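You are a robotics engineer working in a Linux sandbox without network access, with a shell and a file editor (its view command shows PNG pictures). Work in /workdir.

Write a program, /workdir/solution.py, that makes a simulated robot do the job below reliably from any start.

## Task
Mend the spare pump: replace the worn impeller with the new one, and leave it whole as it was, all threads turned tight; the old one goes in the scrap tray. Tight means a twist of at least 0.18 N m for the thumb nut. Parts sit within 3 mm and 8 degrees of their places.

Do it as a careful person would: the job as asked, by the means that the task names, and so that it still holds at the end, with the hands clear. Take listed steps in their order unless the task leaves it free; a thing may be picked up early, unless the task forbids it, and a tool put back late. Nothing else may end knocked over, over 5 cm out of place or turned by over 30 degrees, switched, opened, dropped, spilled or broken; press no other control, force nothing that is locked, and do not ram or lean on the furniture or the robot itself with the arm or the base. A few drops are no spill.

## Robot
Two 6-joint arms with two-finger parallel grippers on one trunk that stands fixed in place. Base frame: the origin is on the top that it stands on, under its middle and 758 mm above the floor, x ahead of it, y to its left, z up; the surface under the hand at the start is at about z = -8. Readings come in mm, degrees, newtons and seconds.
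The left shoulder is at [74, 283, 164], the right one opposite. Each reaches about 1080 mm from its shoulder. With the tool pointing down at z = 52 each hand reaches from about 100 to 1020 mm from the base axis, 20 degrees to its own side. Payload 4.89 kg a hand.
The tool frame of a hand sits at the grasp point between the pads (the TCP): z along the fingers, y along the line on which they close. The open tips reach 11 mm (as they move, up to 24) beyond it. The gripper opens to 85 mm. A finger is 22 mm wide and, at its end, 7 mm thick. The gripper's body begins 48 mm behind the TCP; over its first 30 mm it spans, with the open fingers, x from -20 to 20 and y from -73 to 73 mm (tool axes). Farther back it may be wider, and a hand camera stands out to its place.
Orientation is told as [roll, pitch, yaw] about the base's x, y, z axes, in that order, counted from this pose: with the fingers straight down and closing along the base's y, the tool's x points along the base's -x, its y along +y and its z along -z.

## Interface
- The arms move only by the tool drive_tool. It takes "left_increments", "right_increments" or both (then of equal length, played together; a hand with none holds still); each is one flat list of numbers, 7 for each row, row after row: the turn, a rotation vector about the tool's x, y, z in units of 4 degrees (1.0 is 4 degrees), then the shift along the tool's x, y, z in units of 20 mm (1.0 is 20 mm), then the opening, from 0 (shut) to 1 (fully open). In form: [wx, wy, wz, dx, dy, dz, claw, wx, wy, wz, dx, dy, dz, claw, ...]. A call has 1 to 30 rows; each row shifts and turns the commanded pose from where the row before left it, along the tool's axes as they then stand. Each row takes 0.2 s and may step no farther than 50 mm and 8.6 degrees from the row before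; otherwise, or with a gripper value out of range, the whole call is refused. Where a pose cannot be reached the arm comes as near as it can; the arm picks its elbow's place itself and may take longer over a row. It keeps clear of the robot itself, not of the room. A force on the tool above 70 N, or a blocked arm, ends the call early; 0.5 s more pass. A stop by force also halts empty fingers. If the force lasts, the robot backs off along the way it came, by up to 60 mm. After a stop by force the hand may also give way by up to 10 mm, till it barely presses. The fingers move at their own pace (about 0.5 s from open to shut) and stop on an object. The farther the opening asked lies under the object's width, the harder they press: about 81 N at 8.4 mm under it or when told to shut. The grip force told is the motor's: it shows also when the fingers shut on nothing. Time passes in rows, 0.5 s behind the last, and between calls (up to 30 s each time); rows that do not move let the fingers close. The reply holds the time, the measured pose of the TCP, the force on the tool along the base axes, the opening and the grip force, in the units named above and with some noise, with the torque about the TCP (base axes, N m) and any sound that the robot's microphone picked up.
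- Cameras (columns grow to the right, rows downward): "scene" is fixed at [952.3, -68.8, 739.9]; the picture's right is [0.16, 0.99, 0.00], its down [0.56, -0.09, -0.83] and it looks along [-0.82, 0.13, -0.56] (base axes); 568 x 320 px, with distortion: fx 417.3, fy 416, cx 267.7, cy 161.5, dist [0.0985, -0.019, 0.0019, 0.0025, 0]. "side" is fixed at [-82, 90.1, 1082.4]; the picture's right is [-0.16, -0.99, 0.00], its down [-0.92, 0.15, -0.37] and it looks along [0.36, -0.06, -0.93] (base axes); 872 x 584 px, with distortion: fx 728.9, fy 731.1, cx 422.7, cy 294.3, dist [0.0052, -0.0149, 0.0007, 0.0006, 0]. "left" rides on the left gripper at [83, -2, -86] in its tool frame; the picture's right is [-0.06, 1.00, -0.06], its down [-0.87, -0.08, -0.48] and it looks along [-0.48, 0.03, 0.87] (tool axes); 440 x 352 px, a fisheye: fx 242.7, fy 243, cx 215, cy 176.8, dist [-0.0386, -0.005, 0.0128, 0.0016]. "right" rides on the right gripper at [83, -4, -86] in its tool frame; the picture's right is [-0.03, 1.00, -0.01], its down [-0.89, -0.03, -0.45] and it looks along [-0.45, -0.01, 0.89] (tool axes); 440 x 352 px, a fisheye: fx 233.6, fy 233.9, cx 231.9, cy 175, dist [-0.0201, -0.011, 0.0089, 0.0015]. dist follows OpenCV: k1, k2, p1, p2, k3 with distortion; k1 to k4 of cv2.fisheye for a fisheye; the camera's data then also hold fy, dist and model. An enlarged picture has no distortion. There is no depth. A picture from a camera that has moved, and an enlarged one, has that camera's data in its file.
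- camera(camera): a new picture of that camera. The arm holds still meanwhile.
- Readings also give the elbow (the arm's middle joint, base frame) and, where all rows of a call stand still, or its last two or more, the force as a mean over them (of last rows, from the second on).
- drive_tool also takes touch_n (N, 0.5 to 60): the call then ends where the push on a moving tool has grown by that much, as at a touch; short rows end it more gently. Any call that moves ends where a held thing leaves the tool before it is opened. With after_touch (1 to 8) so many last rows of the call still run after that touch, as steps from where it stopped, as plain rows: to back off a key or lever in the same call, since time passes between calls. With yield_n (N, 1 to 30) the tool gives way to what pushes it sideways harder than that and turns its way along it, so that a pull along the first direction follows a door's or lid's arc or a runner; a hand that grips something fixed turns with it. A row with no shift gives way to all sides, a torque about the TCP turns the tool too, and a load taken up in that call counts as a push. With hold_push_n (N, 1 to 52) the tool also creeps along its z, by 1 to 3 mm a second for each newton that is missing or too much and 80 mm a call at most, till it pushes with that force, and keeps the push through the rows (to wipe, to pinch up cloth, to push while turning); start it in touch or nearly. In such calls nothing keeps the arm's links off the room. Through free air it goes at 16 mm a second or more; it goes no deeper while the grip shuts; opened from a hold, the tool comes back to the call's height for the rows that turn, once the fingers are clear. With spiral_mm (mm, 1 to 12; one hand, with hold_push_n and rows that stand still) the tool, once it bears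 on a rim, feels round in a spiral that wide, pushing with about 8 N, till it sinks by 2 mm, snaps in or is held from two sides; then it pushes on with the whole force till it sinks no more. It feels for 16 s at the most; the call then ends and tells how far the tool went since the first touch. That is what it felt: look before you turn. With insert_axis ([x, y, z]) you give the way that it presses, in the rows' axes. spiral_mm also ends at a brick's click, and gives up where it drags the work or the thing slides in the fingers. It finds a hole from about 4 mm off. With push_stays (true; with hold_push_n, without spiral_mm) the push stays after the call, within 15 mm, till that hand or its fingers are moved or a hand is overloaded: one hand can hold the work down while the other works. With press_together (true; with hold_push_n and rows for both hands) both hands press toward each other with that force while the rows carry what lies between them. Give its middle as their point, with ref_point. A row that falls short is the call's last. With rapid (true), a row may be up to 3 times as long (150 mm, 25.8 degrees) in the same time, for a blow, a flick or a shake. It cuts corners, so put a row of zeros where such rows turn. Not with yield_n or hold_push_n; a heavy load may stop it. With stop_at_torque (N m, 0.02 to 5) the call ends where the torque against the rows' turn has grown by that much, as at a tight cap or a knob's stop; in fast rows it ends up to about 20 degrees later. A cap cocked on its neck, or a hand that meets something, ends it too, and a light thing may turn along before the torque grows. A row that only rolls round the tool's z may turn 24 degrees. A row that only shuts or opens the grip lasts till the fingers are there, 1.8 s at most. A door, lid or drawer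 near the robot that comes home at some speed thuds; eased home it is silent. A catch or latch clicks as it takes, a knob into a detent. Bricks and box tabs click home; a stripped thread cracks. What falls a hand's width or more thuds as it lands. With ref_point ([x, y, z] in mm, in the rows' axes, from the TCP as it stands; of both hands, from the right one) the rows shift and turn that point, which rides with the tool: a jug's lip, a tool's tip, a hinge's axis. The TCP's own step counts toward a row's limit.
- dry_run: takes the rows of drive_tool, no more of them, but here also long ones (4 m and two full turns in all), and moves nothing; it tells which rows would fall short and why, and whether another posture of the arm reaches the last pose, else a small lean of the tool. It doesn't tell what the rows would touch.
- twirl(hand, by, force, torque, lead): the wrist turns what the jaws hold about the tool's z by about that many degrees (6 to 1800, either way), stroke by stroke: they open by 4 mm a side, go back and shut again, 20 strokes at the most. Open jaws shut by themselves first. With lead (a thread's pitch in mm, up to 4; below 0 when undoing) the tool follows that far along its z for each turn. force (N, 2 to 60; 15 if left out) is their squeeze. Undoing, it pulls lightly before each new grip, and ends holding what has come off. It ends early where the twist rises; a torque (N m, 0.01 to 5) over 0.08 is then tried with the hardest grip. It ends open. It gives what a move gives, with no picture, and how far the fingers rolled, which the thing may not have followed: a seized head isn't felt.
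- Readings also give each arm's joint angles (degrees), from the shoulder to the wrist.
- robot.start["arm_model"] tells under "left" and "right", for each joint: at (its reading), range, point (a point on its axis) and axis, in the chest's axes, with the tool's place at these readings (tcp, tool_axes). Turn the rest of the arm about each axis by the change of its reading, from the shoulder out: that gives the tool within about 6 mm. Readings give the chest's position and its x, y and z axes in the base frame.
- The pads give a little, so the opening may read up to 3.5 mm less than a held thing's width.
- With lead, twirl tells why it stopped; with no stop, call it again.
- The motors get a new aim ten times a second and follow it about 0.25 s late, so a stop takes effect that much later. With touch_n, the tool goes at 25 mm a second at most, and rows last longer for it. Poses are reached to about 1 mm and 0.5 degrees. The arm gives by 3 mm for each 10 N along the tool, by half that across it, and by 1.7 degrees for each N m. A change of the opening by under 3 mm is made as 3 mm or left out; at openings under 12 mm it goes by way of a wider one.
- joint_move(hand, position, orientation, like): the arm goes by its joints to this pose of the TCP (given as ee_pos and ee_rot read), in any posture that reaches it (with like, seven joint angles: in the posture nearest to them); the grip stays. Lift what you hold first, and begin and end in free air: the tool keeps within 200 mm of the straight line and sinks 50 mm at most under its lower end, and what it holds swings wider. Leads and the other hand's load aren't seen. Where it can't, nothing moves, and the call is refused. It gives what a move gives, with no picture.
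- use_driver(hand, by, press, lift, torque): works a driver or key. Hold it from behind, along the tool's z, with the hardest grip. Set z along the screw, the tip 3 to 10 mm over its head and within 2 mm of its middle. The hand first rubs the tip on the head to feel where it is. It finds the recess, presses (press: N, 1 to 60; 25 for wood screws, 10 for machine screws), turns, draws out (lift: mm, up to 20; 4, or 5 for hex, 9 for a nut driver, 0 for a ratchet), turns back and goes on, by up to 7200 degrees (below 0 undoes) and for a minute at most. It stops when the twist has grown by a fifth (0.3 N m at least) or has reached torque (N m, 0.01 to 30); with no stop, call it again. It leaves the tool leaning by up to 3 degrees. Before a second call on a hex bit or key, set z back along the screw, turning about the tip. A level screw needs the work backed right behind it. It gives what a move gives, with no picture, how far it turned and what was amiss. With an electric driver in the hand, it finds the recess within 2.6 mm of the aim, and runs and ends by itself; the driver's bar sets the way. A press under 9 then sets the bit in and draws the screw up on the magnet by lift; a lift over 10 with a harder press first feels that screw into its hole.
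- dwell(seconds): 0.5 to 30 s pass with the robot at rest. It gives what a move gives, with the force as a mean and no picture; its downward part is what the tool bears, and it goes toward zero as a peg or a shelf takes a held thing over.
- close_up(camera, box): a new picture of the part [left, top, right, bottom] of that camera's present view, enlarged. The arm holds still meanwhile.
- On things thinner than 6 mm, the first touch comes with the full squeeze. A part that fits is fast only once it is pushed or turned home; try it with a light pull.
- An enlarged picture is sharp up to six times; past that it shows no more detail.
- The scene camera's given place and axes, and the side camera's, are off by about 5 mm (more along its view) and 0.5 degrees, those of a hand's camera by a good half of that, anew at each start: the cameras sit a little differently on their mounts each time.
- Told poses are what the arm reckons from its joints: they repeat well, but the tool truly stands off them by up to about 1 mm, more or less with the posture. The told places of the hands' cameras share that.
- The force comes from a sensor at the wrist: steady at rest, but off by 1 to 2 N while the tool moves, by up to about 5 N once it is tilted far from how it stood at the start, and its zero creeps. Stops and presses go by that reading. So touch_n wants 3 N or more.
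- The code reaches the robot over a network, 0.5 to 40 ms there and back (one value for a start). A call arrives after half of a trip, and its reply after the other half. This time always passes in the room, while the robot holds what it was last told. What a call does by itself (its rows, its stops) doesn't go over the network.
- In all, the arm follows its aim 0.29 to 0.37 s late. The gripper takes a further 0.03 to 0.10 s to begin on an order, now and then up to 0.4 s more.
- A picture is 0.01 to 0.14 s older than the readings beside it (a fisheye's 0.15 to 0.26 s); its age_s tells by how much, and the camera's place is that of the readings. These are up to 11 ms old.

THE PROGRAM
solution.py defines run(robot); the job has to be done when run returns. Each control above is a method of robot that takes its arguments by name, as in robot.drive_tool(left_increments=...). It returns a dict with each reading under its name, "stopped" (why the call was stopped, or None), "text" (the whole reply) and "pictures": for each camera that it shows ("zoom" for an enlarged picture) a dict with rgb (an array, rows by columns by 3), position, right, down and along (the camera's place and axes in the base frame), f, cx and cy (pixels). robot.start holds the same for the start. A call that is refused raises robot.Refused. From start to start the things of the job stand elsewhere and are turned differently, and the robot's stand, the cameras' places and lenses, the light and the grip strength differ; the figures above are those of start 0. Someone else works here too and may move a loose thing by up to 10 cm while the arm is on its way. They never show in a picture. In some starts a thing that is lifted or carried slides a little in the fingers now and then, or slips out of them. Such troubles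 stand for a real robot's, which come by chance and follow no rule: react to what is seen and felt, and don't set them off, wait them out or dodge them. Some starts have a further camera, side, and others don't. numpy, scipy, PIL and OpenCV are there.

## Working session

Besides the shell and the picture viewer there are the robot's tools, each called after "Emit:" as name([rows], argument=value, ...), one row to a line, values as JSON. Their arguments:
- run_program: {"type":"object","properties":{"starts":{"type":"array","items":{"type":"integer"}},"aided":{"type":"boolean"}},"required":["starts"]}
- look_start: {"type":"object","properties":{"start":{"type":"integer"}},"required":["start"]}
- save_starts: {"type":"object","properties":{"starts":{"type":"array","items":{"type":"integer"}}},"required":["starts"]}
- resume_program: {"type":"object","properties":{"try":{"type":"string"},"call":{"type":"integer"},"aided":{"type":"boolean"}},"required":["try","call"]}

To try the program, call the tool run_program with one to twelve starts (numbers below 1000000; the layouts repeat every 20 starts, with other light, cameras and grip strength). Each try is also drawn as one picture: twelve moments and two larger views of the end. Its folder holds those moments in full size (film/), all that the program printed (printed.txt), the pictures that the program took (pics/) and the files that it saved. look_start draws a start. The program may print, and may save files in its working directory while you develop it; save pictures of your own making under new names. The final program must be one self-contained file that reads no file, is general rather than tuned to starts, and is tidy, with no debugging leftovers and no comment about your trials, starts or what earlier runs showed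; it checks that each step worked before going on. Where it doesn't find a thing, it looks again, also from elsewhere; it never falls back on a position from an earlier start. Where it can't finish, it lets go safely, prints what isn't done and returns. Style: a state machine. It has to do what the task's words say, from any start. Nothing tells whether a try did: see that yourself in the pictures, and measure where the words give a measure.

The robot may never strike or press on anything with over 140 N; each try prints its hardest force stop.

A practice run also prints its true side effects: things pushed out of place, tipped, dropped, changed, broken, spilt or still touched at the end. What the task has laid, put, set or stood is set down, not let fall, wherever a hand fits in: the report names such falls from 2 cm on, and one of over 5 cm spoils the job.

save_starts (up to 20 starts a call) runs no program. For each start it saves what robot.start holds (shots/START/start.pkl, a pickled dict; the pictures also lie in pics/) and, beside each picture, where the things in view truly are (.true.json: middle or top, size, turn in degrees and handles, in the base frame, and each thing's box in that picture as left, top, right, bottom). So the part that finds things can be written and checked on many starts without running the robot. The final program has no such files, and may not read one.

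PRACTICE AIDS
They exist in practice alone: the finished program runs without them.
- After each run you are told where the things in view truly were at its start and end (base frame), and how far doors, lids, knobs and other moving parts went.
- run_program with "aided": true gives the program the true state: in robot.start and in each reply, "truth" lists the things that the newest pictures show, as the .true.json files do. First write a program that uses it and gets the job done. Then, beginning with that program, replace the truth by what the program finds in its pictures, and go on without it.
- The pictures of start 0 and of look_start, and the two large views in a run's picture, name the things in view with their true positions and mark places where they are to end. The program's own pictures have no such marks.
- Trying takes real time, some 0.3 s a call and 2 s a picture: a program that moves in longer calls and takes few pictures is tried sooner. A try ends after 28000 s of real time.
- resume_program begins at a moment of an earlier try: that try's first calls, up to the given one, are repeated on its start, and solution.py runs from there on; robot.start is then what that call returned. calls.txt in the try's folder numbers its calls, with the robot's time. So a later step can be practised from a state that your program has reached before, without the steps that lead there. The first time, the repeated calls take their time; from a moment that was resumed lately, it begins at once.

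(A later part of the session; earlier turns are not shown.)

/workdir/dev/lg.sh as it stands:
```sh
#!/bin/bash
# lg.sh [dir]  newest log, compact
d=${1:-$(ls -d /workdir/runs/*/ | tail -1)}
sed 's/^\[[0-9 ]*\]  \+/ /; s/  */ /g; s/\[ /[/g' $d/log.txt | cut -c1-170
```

```bash
cd /workdir && dev/lg.sh; dev/lg.sh runs/018_start0 | awk '/== fit_on pump head/{p=1} p' | grep -v "choose\| grip\|recognise\|^ pump" | head -75
```

```text
[102 0] == lift_off impeller
[107 274] plain row 7: touch 0.88 -0.20 [-0.6 0.8 0.2] -0.06 38.20 [('foot', 74.0, -84.0), ('ller', 93.0, -84.0)]
[109 277] 4 0.5 None 5.08 0.30 [0.3 0.1 -1. ] 0.14 38.10 [('foot', 74.0, -84.0), ('ller', 97.0, -83.0)]
[111 279] 4 1 None 12.88 0.40 [0.1 0.1 -1.3] 0.13 37.60 [('foot', 74.0, -84.0), ('ller', 105.0, -83.0)]
[113 281] 6 1 None 20.98 0.20 [0.2 0.4 -0.4] -0.01 37.90 [('foot', 74.0, -84.0), ('ller', 113.0, -83.0)]
[115 283] plain down None 13.28 0.20 [0. 0.4 0.3] 0.01 37.70 [('foot', 74.0, -84.0), ('ller', 105.0, -83.0)]
[117 288] down row 20: touch 0.88 1.30 [-0.2 0. 1.2] 0.01 38.20 [('foot', 74.0, -84.0), ('ller', 93.0, -82.0)]
[119 290] plain None 9.18 1.30 [0. 0.1 -1.2] -0.01 37.80 [('foot', 74.0, -84.0), ('ller', 101.0, -82.0)]
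[121 296] up None 32.78 1.60 [0. 0.4 -0.6] -0.02 38.00 [('foot', 74.0, -84.0), ('ller', 125.0, -82.0)]
[123 301] up None 57.18 1.60 [0.1 -0.3 -0.7] -0.02 37.60 [('foot', 74.0, -84.0), ('ller', 149.0, -82.0)]
[125 307] down None 32.28 1.40 [0.4 0.3 0.1] 0.02 37.90 [('foot', 74.0, -84.0), ('ller', 125.0, -82.0)]
[127 312] down None 8.78 1.60 [0.1 0.3 0.1] 0.00 37.40 [('foot', 74.0, -84.0), ('ller', 101.0, -82.0)]
[129 316] down row 18: touch 0.98 3.10 [-0.1 0.7 1.4] 0.00 38.20 [('foot', 74.0, -84.0), ('ller', 93.0, -81.0)]
[202 457] == fit_on pump head
 in hand 0.89 [-0.16 -0.5 0.15] 0.16 0.21 slid 0.89 [-0.34 -0.58 0.4 ] 0.28 w 0.59
 lowered row 6: touch 0.18 [0.2 -0.7 -1.8] [0.1, 0.03, 0.03]
 pressed 0.08 [-2.68 2.77 15.01] [0.22, 0.2, 0.0]
[212 473] == fetch thumb nut
[217 482] == start_thread thumb nut
 in hand 0.85 [0.36 0.7 0.03] 0.28 0.00 slid 0.89 [-0.32 0.75 0.59] 0.98 w -0.49
 nut touch 8.63
 first None 7.73
 pull 8.41 7.73
[227 501] == run_down thumb nut
 slack 8.10
 reckoned 1.03
 slack 1.20
 reckoned 0.34
 slack 0.40
[258 590] == fetch thumb nut
[263 598] == start_thread thumb nut
 in hand 0.85 [-0.28 1.07 -0.04] 0.21 0.00 slid 0.83 [0.46 1.08 -0.84] 0.62 w -0.19
 nut touch 8.84
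 first None 7.64
 pull 7.69 7.64
[273 618] == run_down thumb nut
 slack 8.37
 STOPPED row 13: torque 4.31
 reckoned 4.31
 slack 4.37
 STOPPED row 3: torque 4.22
 reckoned 4.22
 slack 4.37
[298 680] == jammed thumb nut
[298 680] TROUBLE a thumb nut stops short of its seat
[298 680] == recover thumb nut
[300 682] == unscrew thumb nut
 wring 10 None twist 0.05 pump 0.44 0.75 [0.39 -0.2 ] [2.1 -0.7 0.4]
 off 10.18 None
[318 736] == set_aside thumb nut
 in hand 0.82 [-0.09 -0.24 0.02] 0.16 -0.00 slid 0.82 [-0.21 -0.29 0.13] 0.29 w -0.49
 put [275.82 -5.03 -0.11] [-0.35 0.06 0.36]
[323 746] == fetch thumb nut
[328 755] == start_thread thumb nut
 in hand 0.94 [-0.24 0.43 -0.12] 0.17 0.00 slid 0.93 [-0.43 0.39 -0.16] 0.81 w 0.11
 nut touch 9.06
 first None 7.76
 pull 7.84 7.86
[338 774] == run_down thumb nut
 slack 8.37
 STOPPED row 3: torque 4.05
 reckoned 4.05
 slack 4.27
 STOPPED row 3: torque 4.15
 reckoned 4.15
 slack 4.07
[365 839] == jammed thumb nut
[365 839] TROUBLE a thumb nut stops short of its seat
[365 839] == recover thumb nut
[367 842] == unscrew thumb nut
 wring 10 None twist -0.02 pump -0.13 0.72 [0.54 0.03] [-0.5 -1.3 0.6]
 off 9.88 None
[385 895] == set_aside thumb nut
 in hand 0.84 [-0.13 -0.19 -0.07] 0.12 -0.00 slid 0.84 [-0.24 -0.27 0.05] 0.45 w -0.19
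 put [275.76 -4.94 -0.11] [-0.36 -0.09 0.14]
[390 905] == unscrew thumb nut
 wring 10 None twist 0.01 pump 1.84 0.67 [0.25 -0.05] [-0.2 0.5 0.6]
 off 9.72 None
[414 987] == set_aside thumb nut
 in hand 0.87 [-1.22 -0.09 -0.14] 0.21 0.00 slid 0.86 [-1.58 -0.07 0.1 ] 0.84 w 0.11
 put [324.91 156.29 -0.11] [-0.01 -0.71 0.02]
[419 998] == lift_off pump head
 on pump 0.92 [0.02 -0.13 0. ] 0.05
[429 1016] == set_aside pump head
 in hand 0.93 [0.04 -0.63 0.08] 0.12 -0.45 slid 0.93 [-0.2 -0.63 0.43] 0.44 w 0.59
 put [305.02 275.49 -0.11] [0.65 0.17 -0.17]
[434 1026] == fetch pump head
[439 1037] == fit_on pump head
```

```bash
cd /workdir && wc src/*.py && cat src/a_head.py src/b_geometry.py src/c_parts.py
```

```text
    9    15   106 src/a_head.py
  229  1005  8379 src/b_geometry.py
  107   541  4205 src/c_parts.py
  171  1069  8973 src/d_vision.py
   65   447  3738 src/d_vision2.py
  145   660  6416 src/e_arm.py
  750  4169 38476 src/f_job.py
 1476  7906 70293 total
import itertools
import math
from dataclasses import dataclass, replace

import cv2
import numpy as np



# ---------------------------------------------------------------- geometry

UP = np.array([0.0, 0.0, 1.0])
TOOL_DOWN = np.diag([-1.0, 1.0, -1.0])


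def wrap(angle, period=360.0):
    return (angle + period / 2) % period - period / 2


def unit(v):
    return v / (np.linalg.norm(v, axis=-1, keepdims=True) + 1e-12)


def heading(angle):
    return np.array([math.cos(math.radians(angle)), math.sin(math.radians(angle)), 0.0])


def bearing(v):
    return math.degrees(math.atan2(v[1], v[0]))


def apart(a, b):
    """Distance between two points as seen from above."""
    return math.hypot(a[0] - b[0], a[1] - b[1])


def at_height(point, z):
    return np.array([point[0], point[1], z], float)


def turned(vector):
    """Rotation matrix of a rotation vector in degrees."""
    return cv2.Rodrigues(np.radians(np.asarray(vector, float)))[0]


def spun(yaw):
    return turned([0.0, 0.0, yaw])


def tool_axes(yaw, pitch=0.0, roll=0.0):
    return spun(yaw) @ turned([0.0, pitch, 0.0]) @ turned([roll, 0.0, 0.0]) @ TOOL_DOWN


def tool_angles(axes, near_yaw):
    """Yaw, pitch and roll of tool axes, with the yaw that is nearest to the given one."""
    turn = axes @ TOOL_DOWN
    pitch, roll = np.degrees([-math.asin(turn[2, 0]), math.atan2(turn[2, 1], turn[2, 2])])
    return near_yaw + wrap(bearing(turn[:, 0]) - near_yaw), pitch, roll


def tip_reach(width):
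    """How far the fingertips stand beyond the TCP at this opening."""
    return 23.8 - 57.15 * (1 - math.sqrt(1 - (width / 114.3 - 0.1) ** 2))


class Circle:
    def __init__(self, radius, x=0.0):
        self.radius, self.centre = radius, np.array([x, 0.0])

    def depth(self, xy):
        return self.radius - np.hypot(xy[..., 0] - self.centre[0], xy[..., 1])

    def border(self, step):
        angle = np.linspace(0, 2 * np.pi, max(20, int(2 * np.pi * self.radius / step)), endpoint=False)
        normal = np.c_[np.cos(angle), np.sin(angle)]
        return self.centre + self.radius * normal, normal

    def flanks(self, eye):
        """The two points of the outline that bound it as seen from the eye, with their normals."""
        offset = eye - self.centre
        if np.linalg.norm(offset) < 1.5 * self.radius:
            return []
        swing = math.degrees(math.acos(self.radius / np.linalg.norm(offset)))
        normals = [heading(bearing(offset) + side * swing)[:2] for side in (-1, 1)]
        return [(self.centre + self.radius * n, n) for n in normals]


class Polygon:
    """Convex outline, corners counter-clockwise."""

    def __init__(self, corners):
        self.corners = np.array(corners, float)
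        self.sides = np.roll(self.corners, -1, 0) - self.corners
        self.normals = unit(self.sides[:, ::-1] * [1, -1])
        self.offsets = (self.corners * self.normals).sum(1)

    def depth(self, xy):
        return (self.offsets - xy @ self.normals.T).min(-1)

    def border(self, step):
        points, normals = [], []
        for corner, side, normal in zip(self.corners, self.sides, self.normals):
            count = max(8, int(np.linalg.norm(side) / step))
            points.append(corner + np.outer((np.arange(count) + 1) / (count + 1), side))
            normals.append(np.tile(normal, (count, 1)))
        return np.vstack(points), np.vstack(normals)

    def flanks(self, eye):
        return []


def rectangle(half_x, half_y, y=0.0):
    return Polygon([(-half_x, y - half_y), (half_x, y - half_y), (half_x, y + half_y), (-half_x, y + half_y)])


def hexagon(apothem):
    return Polygon([heading(60 * k)[:2] * apothem / math.cos(math.pi / 6) for k in range(6)])


@dataclass
class Prism:
    outline: object
    low: float
    high: float
    holes: tuple = ()
    shows: tuple = ("low", "high", "flanks")  # which of its edges are there to be seen


class Shape:
    """A union of upright prisms, with the edges that a camera can see on it."""

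    def __init__(self, step, *prisms, ridges=()):
        self.step, self.prisms = step, prisms
        self.height = max(prism.high for prism in prisms)
        rims = [self._rim(outline, z) for prism in prisms for outline in (prism.outline, *prism.holes)
                for end, z in (("low", prism.low), ("high", prism.high)) if end in prism.shows]
        rims += [np.stack([line, unit(np.gradient(line, axis=0)), np.tile(UP, (len(line), 1))], 1) for line in ridges]
        self.rims = np.vstack(rims + [np.zeros((0, 3, 3))])

    def contains(self, points):
        inside = np.zeros(points.shape[:-1], bool)
        for prism in self.prisms:
            level = (points[..., 2] > prism.low) & (points[..., 2] <= prism.high)
            xy = points[level][:, :2]
            solid = prism.outline.depth(xy) > 0
            for hole in prism.holes:
                solid &= hole.depth(xy) < 0
            inside[level] |= solid
        return inside

    def distance(self, points):
        z = points[..., 2]
        return np.min([np.hypot(np.minimum(prism.outline.depth(points[..., :2]), 0), np.clip(z, prism.low, prism.high) - z)
                       for prism in self.prisms], 0)

    def _rim(self, outline, z):
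        """Rows of (point, tangent, direction into free air) where the outline at z is a real edge."""
        xy, normal = outline.border(self.step)
        point, normal = np.c_[xy, np.full(len(xy), z)], np.c_[normal, np.zeros(len(xy))]
        around = np.stack([a * normal + b * UP for a in (-1, 1) for b in (-1, 1)])
        free = ~self.contains(point + 0.05 * around)
        outward = unit((around * free[..., None]).sum(0))
        return np.stack([point, np.cross(UP, normal), outward], 1)[free.sum(0) % 2 == 1]

    def edges(self, eye):
        flanks = [[(*xy, z), UP, (*normal, 0.0)] for prism in self.prisms if "flanks" in prism.shows
                  for xy, normal in prism.outline.flanks(eye[:2])
                  for z in np.arange(prism.low + 1, prism.high - 1, 2 * self.step)]
        return np.vstack([self.rims, np.array(flanks, float).reshape(-1, 3, 3)])


@dataclass
class Body:
    """A shape at a place: the middle of its underside, its axes, and its size along them."""
    shape: Shape
    origin: np.ndarray
    axes: np.ndarray
    scale: np.ndarray
    riders: tuple = ()  # bodies that go with it, given from its origin along its axes

    @property
    def whole(self):
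        return [self, *(rider.out_of(self.origin, self.axes) for rider in self.riders)]

    def to_world(self, points):
        return self.origin + (np.asarray(points, float) * self.scale) @ self.axes.T

    def to_own(self, points):
        return (points - self.origin) @ self.axes / self.scale

    def on_axis(self, z):
        return self.to_world([0.0, 0.0, z])

    @property
    def top(self):
        return self.on_axis(self.shape.height)

    @property
    def middle(self):
        return self.on_axis(self.shape.height / 2)

    @property
    def yaw(self):
        return bearing(self.axes[:, 0])

    @property
    def tilt(self):
        return math.degrees(math.acos(np.clip(self.axes[2, 2], -1, 1)))

    def moved(self, shift=(0.0, 0.0, 0.0), turn=(0.0, 0.0, 0.0)):
        """The body turned about its middle, then shifted."""
        rotation, middle = turned(turn), self.middle
        return replace(self, origin=middle + shift + rotation @ (self.origin - middle), axes=rotation @ self.axes)

    def out_of(self, origin, axes):
        """The body, given in that frame, in the frame's surroundings."""
        return replace(self, origin=origin + axes @ self.origin, axes=axes @ self.axes)

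    def into(self, origin, axes):
        return self.out_of(-axes.T @ origin, axes.T)


def fingers_shape(width):
    half, reach = width / 2, tip_reach(width)
    prisms = [Prism(rectangle(22, 45), -90, -46, shows=())]
    for side in (-1, 1):
        prisms.append(Prism(rectangle(12, 8, side * (half + 7.4)), -22, reach + 1, shows=()))
        prisms.append(Prism(rectangle(20, 19, side * (half + 18)), -60, reach - 37, shows=()))
    return Shape(1.0, *prisms)


def hand_balls(width):
    """Balls (x, y, z, radius) that fill the hand, in its own frame; the last is its camera."""
    fingers = [(0, side * (width / 2 + out), z, radius) for side in (-1, 1)
               for out, z, radius in ((2, 14, 11), (7, -8, 15), (16, -35, 24))]
    return np.array([*fingers, (0, 0, -90, 42), (0, 0, -135, 42), (50, 0, -105, 25), (83, 0, -92, 30)], float)


# ---------------------------------------------------------------- the parts, at their usual size in mm

ROD_X = 47.9           # tie rods, either side of the shaft
ROD_TOP = 129.8
SHAFT_TOP = 105.4
STAGE_SEATS = (43.1, 70.05)
HEAD_SEAT = 97.0
NUT_SEAT = 117.6
PUMP_TOP = 141.7
PITCH = 1.26           # of the tie rods' thread


def vane_edges():
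    radii = np.arange(10.5, 18.6, 1.0)
    sides = (np.interp(radii, (10, 14, 19), angles) for angles in ((13, 30.5, 54), (4.5, 25, 48.7)))
    return [np.array([r * heading(a + 60 * k) + 16 * UP for r, a in zip(radii, side)])
            for side in sides for k in range(6)]


FOOT = Shape(
    2.5,
    Prism(rectangle(69, 48.3), 0, 13.2, shows=("high",)),
    Prism(Circle(33), 13.2, 37.5, shows=("high", "flanks")),
    Prism(Circle(27.4), 37.5, 43.2, shows=("high",)),
    Prism(Circle(21.2), 43.2, 46.7, (Circle(16.4),), ("high",)),
    Prism(Circle(19.9), 46.7, 49, (Circle(16.4),), ("high",)),
    Prism(Circle(5.3), 43.2, 101, shows=()),
    Prism(hexagon(2.4), 101, SHAFT_TOP, shows=("high",)),
    *(Prism(Circle(3.6, x), 13.2, ROD_TOP - 1.5, shows=("flanks",)) for x in (-ROD_X, ROD_X)),
    *(Prism(Circle(2.6, x), ROD_TOP - 1.5, ROD_TOP, shows=("high",)) for x in (-ROD_X, ROD_X)))
IMPELLER = Shape(
    1.5,
    Prism(Circle(15), 0, 7, (hexagon(4.95),)),
    Prism(Circle(19.7), 7, 9.5, (hexagon(4.95),)),
    Prism(Circle(9), 9.5, 16, (hexagon(4.95),), ()),
    Prism(Circle(8.9), 16, 26.1, (hexagon(4.95),)),
    ridges=vane_edges())
BOWL = Shape(
    2.0,
    Prism(Circle(25.75), 0, 23, (Circle(21.7),)),
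    Prism(Circle(25.75), 23, 25.7, (Circle(10.4),)),
    Prism(Circle(25.75), 25.7, 26.9, (Circle(11.3),), ("high",)),
    Prism(Circle(21.2), 26.9, 30.5, (Circle(16.4),), ("high",)),
    Prism(Circle(19.8), 30.5, 32.6, (Circle(16.4),), ("high",)))
HEAD = Shape(
    2.0,
    Prism(Circle(25.75), 0, 11.5, (Circle(21.8),)),
    Prism(rectangle(61.5, 26.5), 11.5, 20.5, (Circle(4.5, -ROD_X), Circle(4.5, ROD_X))),
    Prism(Circle(11.8), 20.5, 44.0, (Circle(7.4),), ("high", "flanks")))
NUT = Shape(
    1.2,
    Prism(Circle(7.5), 0, 4.8, (Circle(4.05),)),
    Prism(Circle(12.35), 4.8, 15.3, (Circle(4.05),)),
    Prism(Circle(11.85), 15.3, 16.1, (Circle(4.5),), ("high",)))
TRAY = Shape(5.0, Prism(Circle(68), 0, 28, shows=()))


@dataclass
class Kind:
    """How one kind of part is handled."""
    name: str
    shape: Shape
    symmetry: float   # the turn after which it looks and fits the same; 0 if it is round
    width: float      # where the pads take it
    tips: float       # height of the fingertips above its underside
    radius: float     # of the room that it needs
    entry: float      # height on the pump at which its underside begins to thread on

    def turns(self, step):
        return np.arange(0, max(self.symmetry, 1), step)


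THUMB_NUT = Kind("thumb nut", NUT, 0, 24.7, 5.0, 13, ROD_TOP)
PUMP_HEAD = Kind("pump head", HEAD, 180, 53.0, 9.5, 67, ROD_TOP - 11.5)
STAGE_BOWL = Kind("stage bowl", BOWL, 0, 51.5, 12.0, 26, SHAFT_TOP)
STAGE_IMPELLER = Kind("impeller", IMPELLER, 60, 19.0, 17.2, 20, SHAFT_TOP)


@dataclass(eq=False)
class Part:
    kind: Kind
    seat: np.ndarray    # where it belongs, in the foot's own frame
    slack: float = 0.0  # how far above that it sits
    body: Body = None   # where it was last seen off the pump
    tint: float = None  # of an impeller
    tight: bool = False  # of a nut
    setbacks: int = 0


def pump_parts():
    """The parts that stand on the foot, in the order of assembly."""
    stages = [Part(kind, seat * UP) for seat in STAGE_SEATS for kind in (STAGE_IMPELLER, STAGE_BOWL)]
    nuts = [Part(THUMB_NUT, np.array([x, 0.0, NUT_SEAT]), slack=1.0) for x in (-ROD_X, ROD_X)]
    return [*stages, Part(PUMP_HEAD, HEAD_SEAT * UP), *nuts]


def assembled(foot, parts):
    """The foot with those of the parts on it that can be seen."""
    shown = [part for part in parts if part.kind is not STAGE_IMPELLER or part in parts[-2:]]
    return replace(foot, riders=tuple(
        Body(part.kind.shape, part.seat * foot.scale + part.slack * UP, np.eye(3), foot.scale) for part in shown))


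def sized(wide, tall):
    return np.array([wide, wide, tall], float)
```

```bash
cd /workdir && cat src/d_vision.py
```

```text
# ---------------------------------------------------------------- seeing

def sample(image, pixels):
    flat = pixels.reshape(-1, pixels.shape[-2], 2).astype(np.float32)
    values = cv2.remap(image, flat, None, cv2.INTER_LINEAR, borderMode=cv2.BORDER_CONSTANT)
    return values.reshape(pixels.shape[:-1] + image.shape[2:])


class View:
    """A picture, its camera, and the pose and opening of the hand that took it."""

    def __init__(self, picture, tcp, axes, width):
        self.rgb = np.ascontiguousarray(picture["rgb"])
        self.size = np.array(self.rgb.shape[1::-1])
        self.told_eye = np.array(picture["position"], float)
        self.told_axes = np.array([picture[key] for key in ("right", "down", "along")], float).T
        self.focal = np.array([picture["f"], picture.get("fy", picture["f"])])
        self.centre = np.array([picture["cx"], picture["cy"]])
        self.fisheye = list(picture["dist"]) if picture.get("model") == "fisheye" else None
        self.fingers = Body(fingers_shape(width), tcp, axes, np.ones(3))
        self.shade = cv2.GaussianBlur(np.log(self.rgb.astype(np.float32) + 25), (0, 0), 0.9)
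        self._grains = {}
        self.mount(np.zeros(6))

    def mount(self, error):
        """Correct the told camera by a shift and a turn along its own axes."""
        self.eye = self.told_eye + self.told_axes @ error[:3]
        self.axes = self.told_axes @ turned(error[3:])
        return self

    def project(self, points):
        local = (points - self.eye) @ self.axes
        if self.fisheye is None:
            return self.centre + self.focal * local[..., :2] / np.maximum(local[..., 2:], 1.0)
        angle = np.arctan2(np.linalg.norm(local[..., :2], axis=-1, keepdims=True), local[..., 2:])
        bent = angle * np.polyval([*self.fisheye[::-1], 1.0], np.minimum(angle, 1.2) ** 2)
        return self.centre + self.focal * bent * unit(local[..., :2])

    def shows(self, pixels, margin=2):
        return ((pixels > margin) & (pixels < self.size - 1 - margin)).all(-1)

    def pixels_per_mm(self, point):
        return self.focal[0] / np.linalg.norm(point - self.eye)

    def colours(self, pixels):
        """Logarithms of red, green and blue at the pixels."""
        smooth = cv2.GaussianBlur(self.rgb.astype(np.float32), (0, 0), 0.9)
        return np.moveaxis(np.log(sample(smooth, pixels) + 8), -1, 0)

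    def grain(self, blur):
        """Direction of the edges near each pixel, as a vector at twice their angle; contrast matters little."""
        blur = max(1, round(blur))
        if blur not in self._grains:
            gx = cv2.Sobel(self.shade, cv2.CV_32F, 1, 0, scale=0.125)
            gy = cv2.Sobel(self.shade, cv2.CV_32F, 0, 1, scale=0.125)
            power = (gx * gx + gy * gy).sum(2)
            floor = 2e-4 + 3 * np.median(power) + 0.5 * cv2.GaussianBlur(power, (0, 0), 3)
            field = np.dstack([(gx * gx - gy * gy).sum(2), (2 * gx * gy).sum(2)]) / (power + floor)[..., None]
            self._grains[blur] = cv2.GaussianBlur(field, (0, 0), blur)
        return self._grains[blur]

    def hidden(self, points, screens):
        steps = np.linspace(0.65, 12.5, 48)[:, None, None] ** 2
        rays = points + steps * unit(self.eye - points)
        hidden = np.zeros(len(points), bool)
        for body in [self.fingers, *screens]:
            hidden |= body.shape.contains(body.to_own(rays)).any(0)
        return hidden

    def visible_edges(self, body, screens):
        """Edge points of the body in its own frame, where they show, and the edges' normals there."""
        point, tangent, outward = body.shape.edges(body.to_own(self.eye)).transpose(1, 0, 2)
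        pixel = self.project(body.to_world(point))
        normal = unit(self.project(body.to_world(point + 0.2 * tangent)) - pixel)[:, ::-1] * [1, -1]
        keep = self.shows(pixel) & ~self.hidden(body.to_world(point + 0.1 * outward), screens)
        return point[keep], pixel[keep], normal[keep]

    def nearest_edges(self, pixel, normal, reach):
        """How far along each normal the picture has an edge, and how clearly."""
        offsets = np.arange(-math.ceil(reach) - 2, math.ceil(reach) + 3)
        line = pixel[:, None] + offsets[:, None] * normal[:, None]
        along = (normal[:, ::-1] * [1, -1])[:, None]
        left, middle, right = (sample(self.shade, np.clip(line + k * along, 0, self.size - 1)) for k in (-2, 0, 2))
        profile = (left + middle + right) / 3
        across = np.linalg.norm(profile[:, 2:] - profile[:, :-2], axis=-1) / 2
        aslant = np.linalg.norm(right - left, axis=-1)[:, 2:-2] / 4
        before, here, after, offsets = across[:, :-2], across[:, 1:-1], across[:, 2:], offsets[2:-2]
        clarity = here ** 2 / (here ** 2 + 0.02 ** 2) * ((here >= before) & (here > after) & (aslant < 0.45 * here))
        best = (clarity * np.exp(-(offsets / reach) ** 2)).argmax(1)
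        pick = np.arange(len(pixel)), best
        bend = np.minimum(before[pick] - 2 * here[pick] + after[pick], -1e-6)
        return offsets[best] + np.clip((before[pick] - after[pick]) / (2 * bend), -0.5, 0.5), clarity[pick]


def lattice(reach, step):
    """Level shifts on a grid within a radius."""
    line = np.arange(-round(reach / step), round(reach / step) + 1) * step
    x, y = np.meshgrid(line, line)
    near = np.hypot(x, y) <= reach + step / 2
    return np.c_[x[near], y[near], np.zeros(near.sum())]


def scan(views, guesses, shifts, blur, screens=()):
    """For each guess its best shift; returns (score, body), best first."""
    results = []
    for guess in guesses:
        score = np.zeros(len(shifts))
        for view in views:
            edges = [(body, *view.visible_edges(body, [*guess.whole, *screens])) for body in guess.whole]
            edges = np.vstack([np.c_[body.to_world(point), normal] for body, point, _, normal in edges])
            if len(edges) < 15:
                continue
            edges = edges[::1 + len(edges) // 220]
            point, (nx, ny) = edges[:, :3], edges[:, 3:].T
            grain = sample(view.grain(blur * view.pixels_per_mm(guess.middle)), view.project(point + shifts[:, None]))
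            score += (grain[..., 0] * (nx * nx - ny * ny) + grain[..., 1] * 2 * nx * ny).mean(1) / len(views)
        results.append((score.max(), guess.moved(shifts[score.argmax()])))
    return sorted(results, key=lambda result: -result[0])


def fit_round(views, build, numbers, spread, reach, screens):
    """Pair the bodies' edges with the nearest edges of the pictures and take one robust least-squares step."""
    bodies, pairs = build(numbers), []
    for view in views:
        for index, body in enumerate(bodies):
            point, pixel, normal = view.visible_edges(body, [*bodies, *screens])
            if len(point):
                span = max(2.5, reach * view.pixels_per_mm(body.middle))
                offset, clarity = view.nearest_edges(pixel, normal, span)
                pairs.append((view, index, point, normal, (pixel * normal).sum(1) + offset, clarity, span))
    if not pairs:
        return numbers, 0.0, 0.0

    def misses(trial):
        placed = build(trial)
        return np.concatenate([((view.project(placed[index].to_world(point)) * normal).sum(1) - goal) / (0.35 * span)
                               for view, index, point, normal, goal, _, span in pairs])

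    clarity = np.concatenate([pair[5] for pair in pairs])
    miss = misses(numbers)
    slope = np.stack([(misses(numbers + 0.01 * nudge) - miss) / 0.01 for nudge in np.diag(spread)], 1)
    step = np.zeros(len(spread))
    for _ in range(6):
        weighted = slope.T * (0.1 * clarity / (1 + (miss + slope @ step) ** 2))
        step = -np.linalg.solve(weighted @ slope + np.eye(len(spread)), weighted @ miss + numbers / spread)
    numbers = numbers + step * spread
    found = (np.abs(misses(numbers)) < 2) & (clarity > 0.3)
    return numbers, found.sum() / max(60, len(found)), np.percentile(np.abs(slope @ step), 95)


def fit(views, build, spread, reaches, screens=()):
    """Adjust the numbers that build() turns into bodies until their edges lie on the pictures' edges.

    spread: how far each number is expected to lie from zero; reaches: the search width of each stage, in mm.
    Returns the numbers, and the share of the edges that was found in place.
    """
    numbers, share = np.zeros(len(spread)), 0.0
    for reach in reaches:
        for _ in range(4):
            numbers, share, change = fit_round(views, build, numbers, np.asarray(spread, float), reach, screens)
            if change < 0.25:
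                break
    return numbers, share


def settle(views, guess, spread, screens=(), reaches=(1.6, 1.0, 0.6, 0.45)):
    """Fit one body; spread is its leeway in x, y, z and about them. Returns the share of edges found and the body."""
    numbers, share = fit(views, lambda n: guess.moved(n[:3], n[3:]).whole, spread, reaches, screens)
    return share, guess.moved(numbers[:3], numbers[3:])
```

```bash
cd /workdir && cat src/d_vision2.py src/e_arm.py
```

```text
class Chart:
    """A level plane as one view shows it, drawn from straight above, with colours relative to the board's wood."""

    CELL = 2.0
    PLANE = np.stack(np.meshgrid(np.arange(20, 620, CELL), np.arange(-640, 640, CELL), 0.0, indexing="ij"), -1)[:, :, 0]

    def __init__(self, view, z):
        self.view, self.points = view, self.PLANE + z * UP
        pixels = view.project(self.points)
        self.seen = view.shows(pixels)
        red, green, blue = view.colours(pixels)
        glow = np.where(self.seen, green + 3 * np.minimum(red - blue, 2 * (green - blue)), -np.inf)
        wood = glow >= np.percentile(glow[self.seen], 86)
        self.redder, self.yellower, self.lighter = (
            tint - np.median(tint[wood]) for tint in (red - green, green - blue, green))
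        self.warmer = self.redder + self.yellower

    def patches(self, mask, grain):
        """The connected parts of the mask that are at least so many mm wide, largest first, each as its points."""
        kernel = np.ones((1 + 2 * round(grain / self.CELL / 2),) * 2, np.uint8)
        mask = cv2.morphologyEx((mask & self.seen).astype(np.uint8), cv2.MORPH_CLOSE, np.ones((5, 5), np.uint8))
        count, labels = cv2.connectedComponents(cv2.morphologyEx(mask, cv2.MORPH_OPEN, kernel))
        return sorted((self.points[labels == k] for k in range(1, count)), key=len, reverse=True)

    def board(self):
        """The outline of the wooden board, or None."""
        best, outline = 0, None
        for patch in self.patches((cv2.blur(self.warmer, (5, 5)) > -0.09) & (self.lighter + self.redder > -0.9), 24)[:1]:
            for yaw in range(90):
                own, spans = patch @ spun(yaw)[:, :2], []
                for column in own.T:
                    counts, bounds = np.histogram(column, np.arange(-900, 900, 3 * self.CELL))
                    full = np.flatnonzero(counts > 0.4 * counts.max())
                    spans.append((bounds[full[0]], bounds[full[-1] + 1]))
                low, high = np.transpose(spans)
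                cover = 2 * ((own > low) & (own < high)).all(1).sum() - np.prod(high - low) / self.CELL ** 2
                if cover > best and 160 < min(high - low) < 320 and 480 < max(high - low) < 900:
                    corners = np.array([low, (high[0], low[1]), high, (low[0], high[1])])
                    best, outline = cover, Polygon(corners @ spun(yaw)[:2, :2].T)
        return outline

    def _middles(self, mask, board, least, most, grain=6):
        middles = [at_height(cv2.minAreaRect(patch[:, :2].astype(np.float32))[0], patch[0, 2])
                   for patch in self.patches(mask, grain) if least < len(patch) * self.CELL ** 2 < most]
        return [middle for middle in middles if board.depth(middle[:2]) > -70]

    def blue_things(self, board):
        return self._middles(self.warmer < -0.5, board, 5000, 45000)

    def red_things(self, board):
        return self._middles((self.redder > 0.12) & (self.redder > self.yellower + 0.2), board, 4500, 16000)

    def yellow_things(self, board):
        return self._middles((self.yellower > 0.13) & (self.redder < 0.2), board, 150, 3000)

    def odd_things(self, board, known):
        """Middles of whatever shows besides the known bodies."""
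        edgy = sum(np.hypot(*np.gradient(tint)) for tint in (self.lighter, self.warmer)) > 0.09
        mask = (edgy & (self.lighter > -1.1)) | (self.warmer < -0.5) | (self.yellower > 0.15)
        depth = board.depth(self.points[..., :2])
        mask = (mask | ((depth > 8) & (self.warmer < -0.14) & (self.lighter > -1.1))) & self.seen & (depth > -110)
        mask[mask] = ~self.view.hidden(self.points[mask], known)
        return self._middles(mask, board, 250, 14000, grain=12)


# ---------------------------------------------------------------- one arm

FULL_OPENING = 85.0


class Trouble(Exception):
    """A step did not work out."""


class Arm:
    """Moves one hand. A pose is the TCP and the angles (yaw, pitch, roll); yaw runs on with the wrist, unwrapped."""

    def __init__(self, robot, side):
        self.robot, self.side, self.reply = robot, side, robot.start
        self.sign = 1 if side == "left" else -1
        model = robot.start["arm_model"][side]
        self.base = np.add(model["point"][0], robot.start["chest position"])
        self.wrist_offset = abs(np.dot(np.subtract(model["point"][6], model["point"][0]), model["axis"][1]))
        self.wrist_range = model["range"][6][1] - 6
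        self.opening = FULL_OPENING
        self.mount_error = np.zeros(6)
        self.first_view = self._view(robot.start["pictures"][side])

    def read(self, name):
        return self.reply[f"{self.side}_{name}"]

    @property
    def tcp(self):
        return np.array(self.read("ee_pos"), float)

    @property
    def angles(self):
        joints, (roll, pitch, yaw) = self.read("joint angles"), self.read("ee_rot")
        wound = self.sign * (joints[6] - joints[0])
        return np.array([wound + wrap(yaw - wound), pitch, roll])

    @property
    def yaw(self):
        return self.angles[0]

    @property
    def axes(self):
        return tool_axes(*self.angles)

    @property
    def width(self):
        return self.read("width")

    @property
    def force(self):
        return np.array(self.reply.get(f"{self.side}_mean force", self.read("contact_force")), float)

    @property
    def twist(self):
        return self.read("torque")[2]

    def middle_yaw(self, point):
        """The yaw that has the wrist in the middle of its range with the tool straight down over the point."""
        swing = math.degrees(math.asin(min(1.0, self.wrist_offset / max(apart(point, self.base), 1.0))))
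        return bearing(np.subtract(point[:2], self.base[:2])) + self.sign * swing

    def rows(self, *legs, step=40.0, turn=8.0):
        """Rows for legs of (shift, change of the angles, opening or None), in base axes, from the present pose."""
        angles, rows = self.angles, []
        for shift, change, opening in legs:
            if opening is not None:
                self.opening = float(np.clip(opening, 0, FULL_OPENING))
            count = max(1, math.ceil(np.linalg.norm(shift) / step), math.ceil(np.linalg.norm(change) / turn))
            for _ in range(count):
                before, angles = tool_axes(*angles), angles + np.divide(change, count)
                rotation = np.degrees(cv2.Rodrigues(before.T @ tool_axes(*angles))[0].ravel())
                rows.append([*(rotation / 4), *(before.T @ np.divide(shift, 20.0 * count)), self.opening / FULL_OPENING])
        return rows

    def still(self, count, opening=None):
        return self.rows(*[(np.zeros(3), np.zeros(3), opening)] * count)

    def shifting(self, shift, step=15.0):
        return self.rows((shift, np.zeros(3), None), step=step)

    def rolling(self, angle, pace=23.9, lead=0.0):
        """Rows that turn the wrist counter-clockwise as seen from above, rising by the lead with each turn."""
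        count = max(1, math.ceil(abs(angle) / pace))
        return [[0, 0, -angle / count / 4, 0, 0, -angle / count / 360 * lead / 20, self.opening / FULL_OPENING]] * count

    def _call(self, control, **arguments):
        try:
            return getattr(self.robot, control)(**arguments)
        except self.robot.Refused as refusal:
            raise Trouble(f"the robot refused {control}: {refusal}") from refusal

    def drive(self, rows, **options):
        """Play the rows; returns why they were stopped, or None."""
        for first in range(0, len(rows), 30):
            flat = [round(float(number), 6) for row in rows[first:first + 30] for number in row]
            self.reply = self._call("drive_tool", **{f"{self.side}_increments": flat}, **options)
            if self.reply["stopped"]:
                break
        return self.reply["stopped"]

    def legs(self, poses, opening=None):
        point, angles, legs = self.tcp, self.angles, []
        for goal, *turn in poses:
            aim = np.array([*turn, 0.0, 0.0][:3], float)
            legs.append((goal - point, aim - angles, opening))
            point, angles = np.asarray(goal, float), aim
        return legs

    def move(self, *poses, opening=None, step=40.0, rest=0):
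        """Go through free air by way of poses (point, yaw[, pitch[, roll]])."""
        rows = []
        for leg in self.legs(poses, opening):
            rows += self.still(1 if rows else 0) + self.rows(leg, step=step, turn=20.0)
        stopped = self.drive(rows + self.still(rest), rapid=True)
        if stopped or np.linalg.norm(self.tcp - poses[-1][0]) > 8 or abs(self.yaw - poses[-1][1]) > 5:
            raise Trouble(f"the {self.side} hand did not get to {np.round(poses[-1][0])}: {stopped or 'it fell short'}")

    def feel_to(self, pose, touch, step=5.0):
        """Go to the pose, but stop at a push of so many newtons; returns how far the hand stayed above it."""
        self.drive(self.rows(*self.legs([pose]), step=step, turn=2.0), touch_n=touch)
        return self.tcp[2] - pose[0][2]

    def shift(self, shift, step=5.0, rest=0, **options):
        """Shift the aim of the hand from where it is now, whatever the hand is touching."""
        return self.drive(self.shifting(shift, step) + self.still(rest), **options)

    def set_opening(self, opening, rest=0):
        self.drive(self.still(1 + rest, opening))

    def _view(self, picture):
        return View(picture, self.tcp, self.axes, self.width).mount(self.mount_error)

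    def look(self):
        return self._view(self._call("camera", camera=self.side)["pictures"][self.side])

    def look_at(self, point, radius):
        """An enlarged picture of what lies within the radius of the point."""
        lens = self.first_view
        point = lens.fingers.to_world((point - self.tcp) @ self.axes)
        half = min(max(radius * lens.pixels_per_mm(point), 30), lens.size.min() / 2 - 1)
        middle = np.clip(lens.project(point), half, lens.size - half)
        box = [int(number) for number in (*(middle - half), *(middle + half))]
        return self._view(self._call("close_up", camera=self.side, box=box)["pictures"]["zoom"])
```

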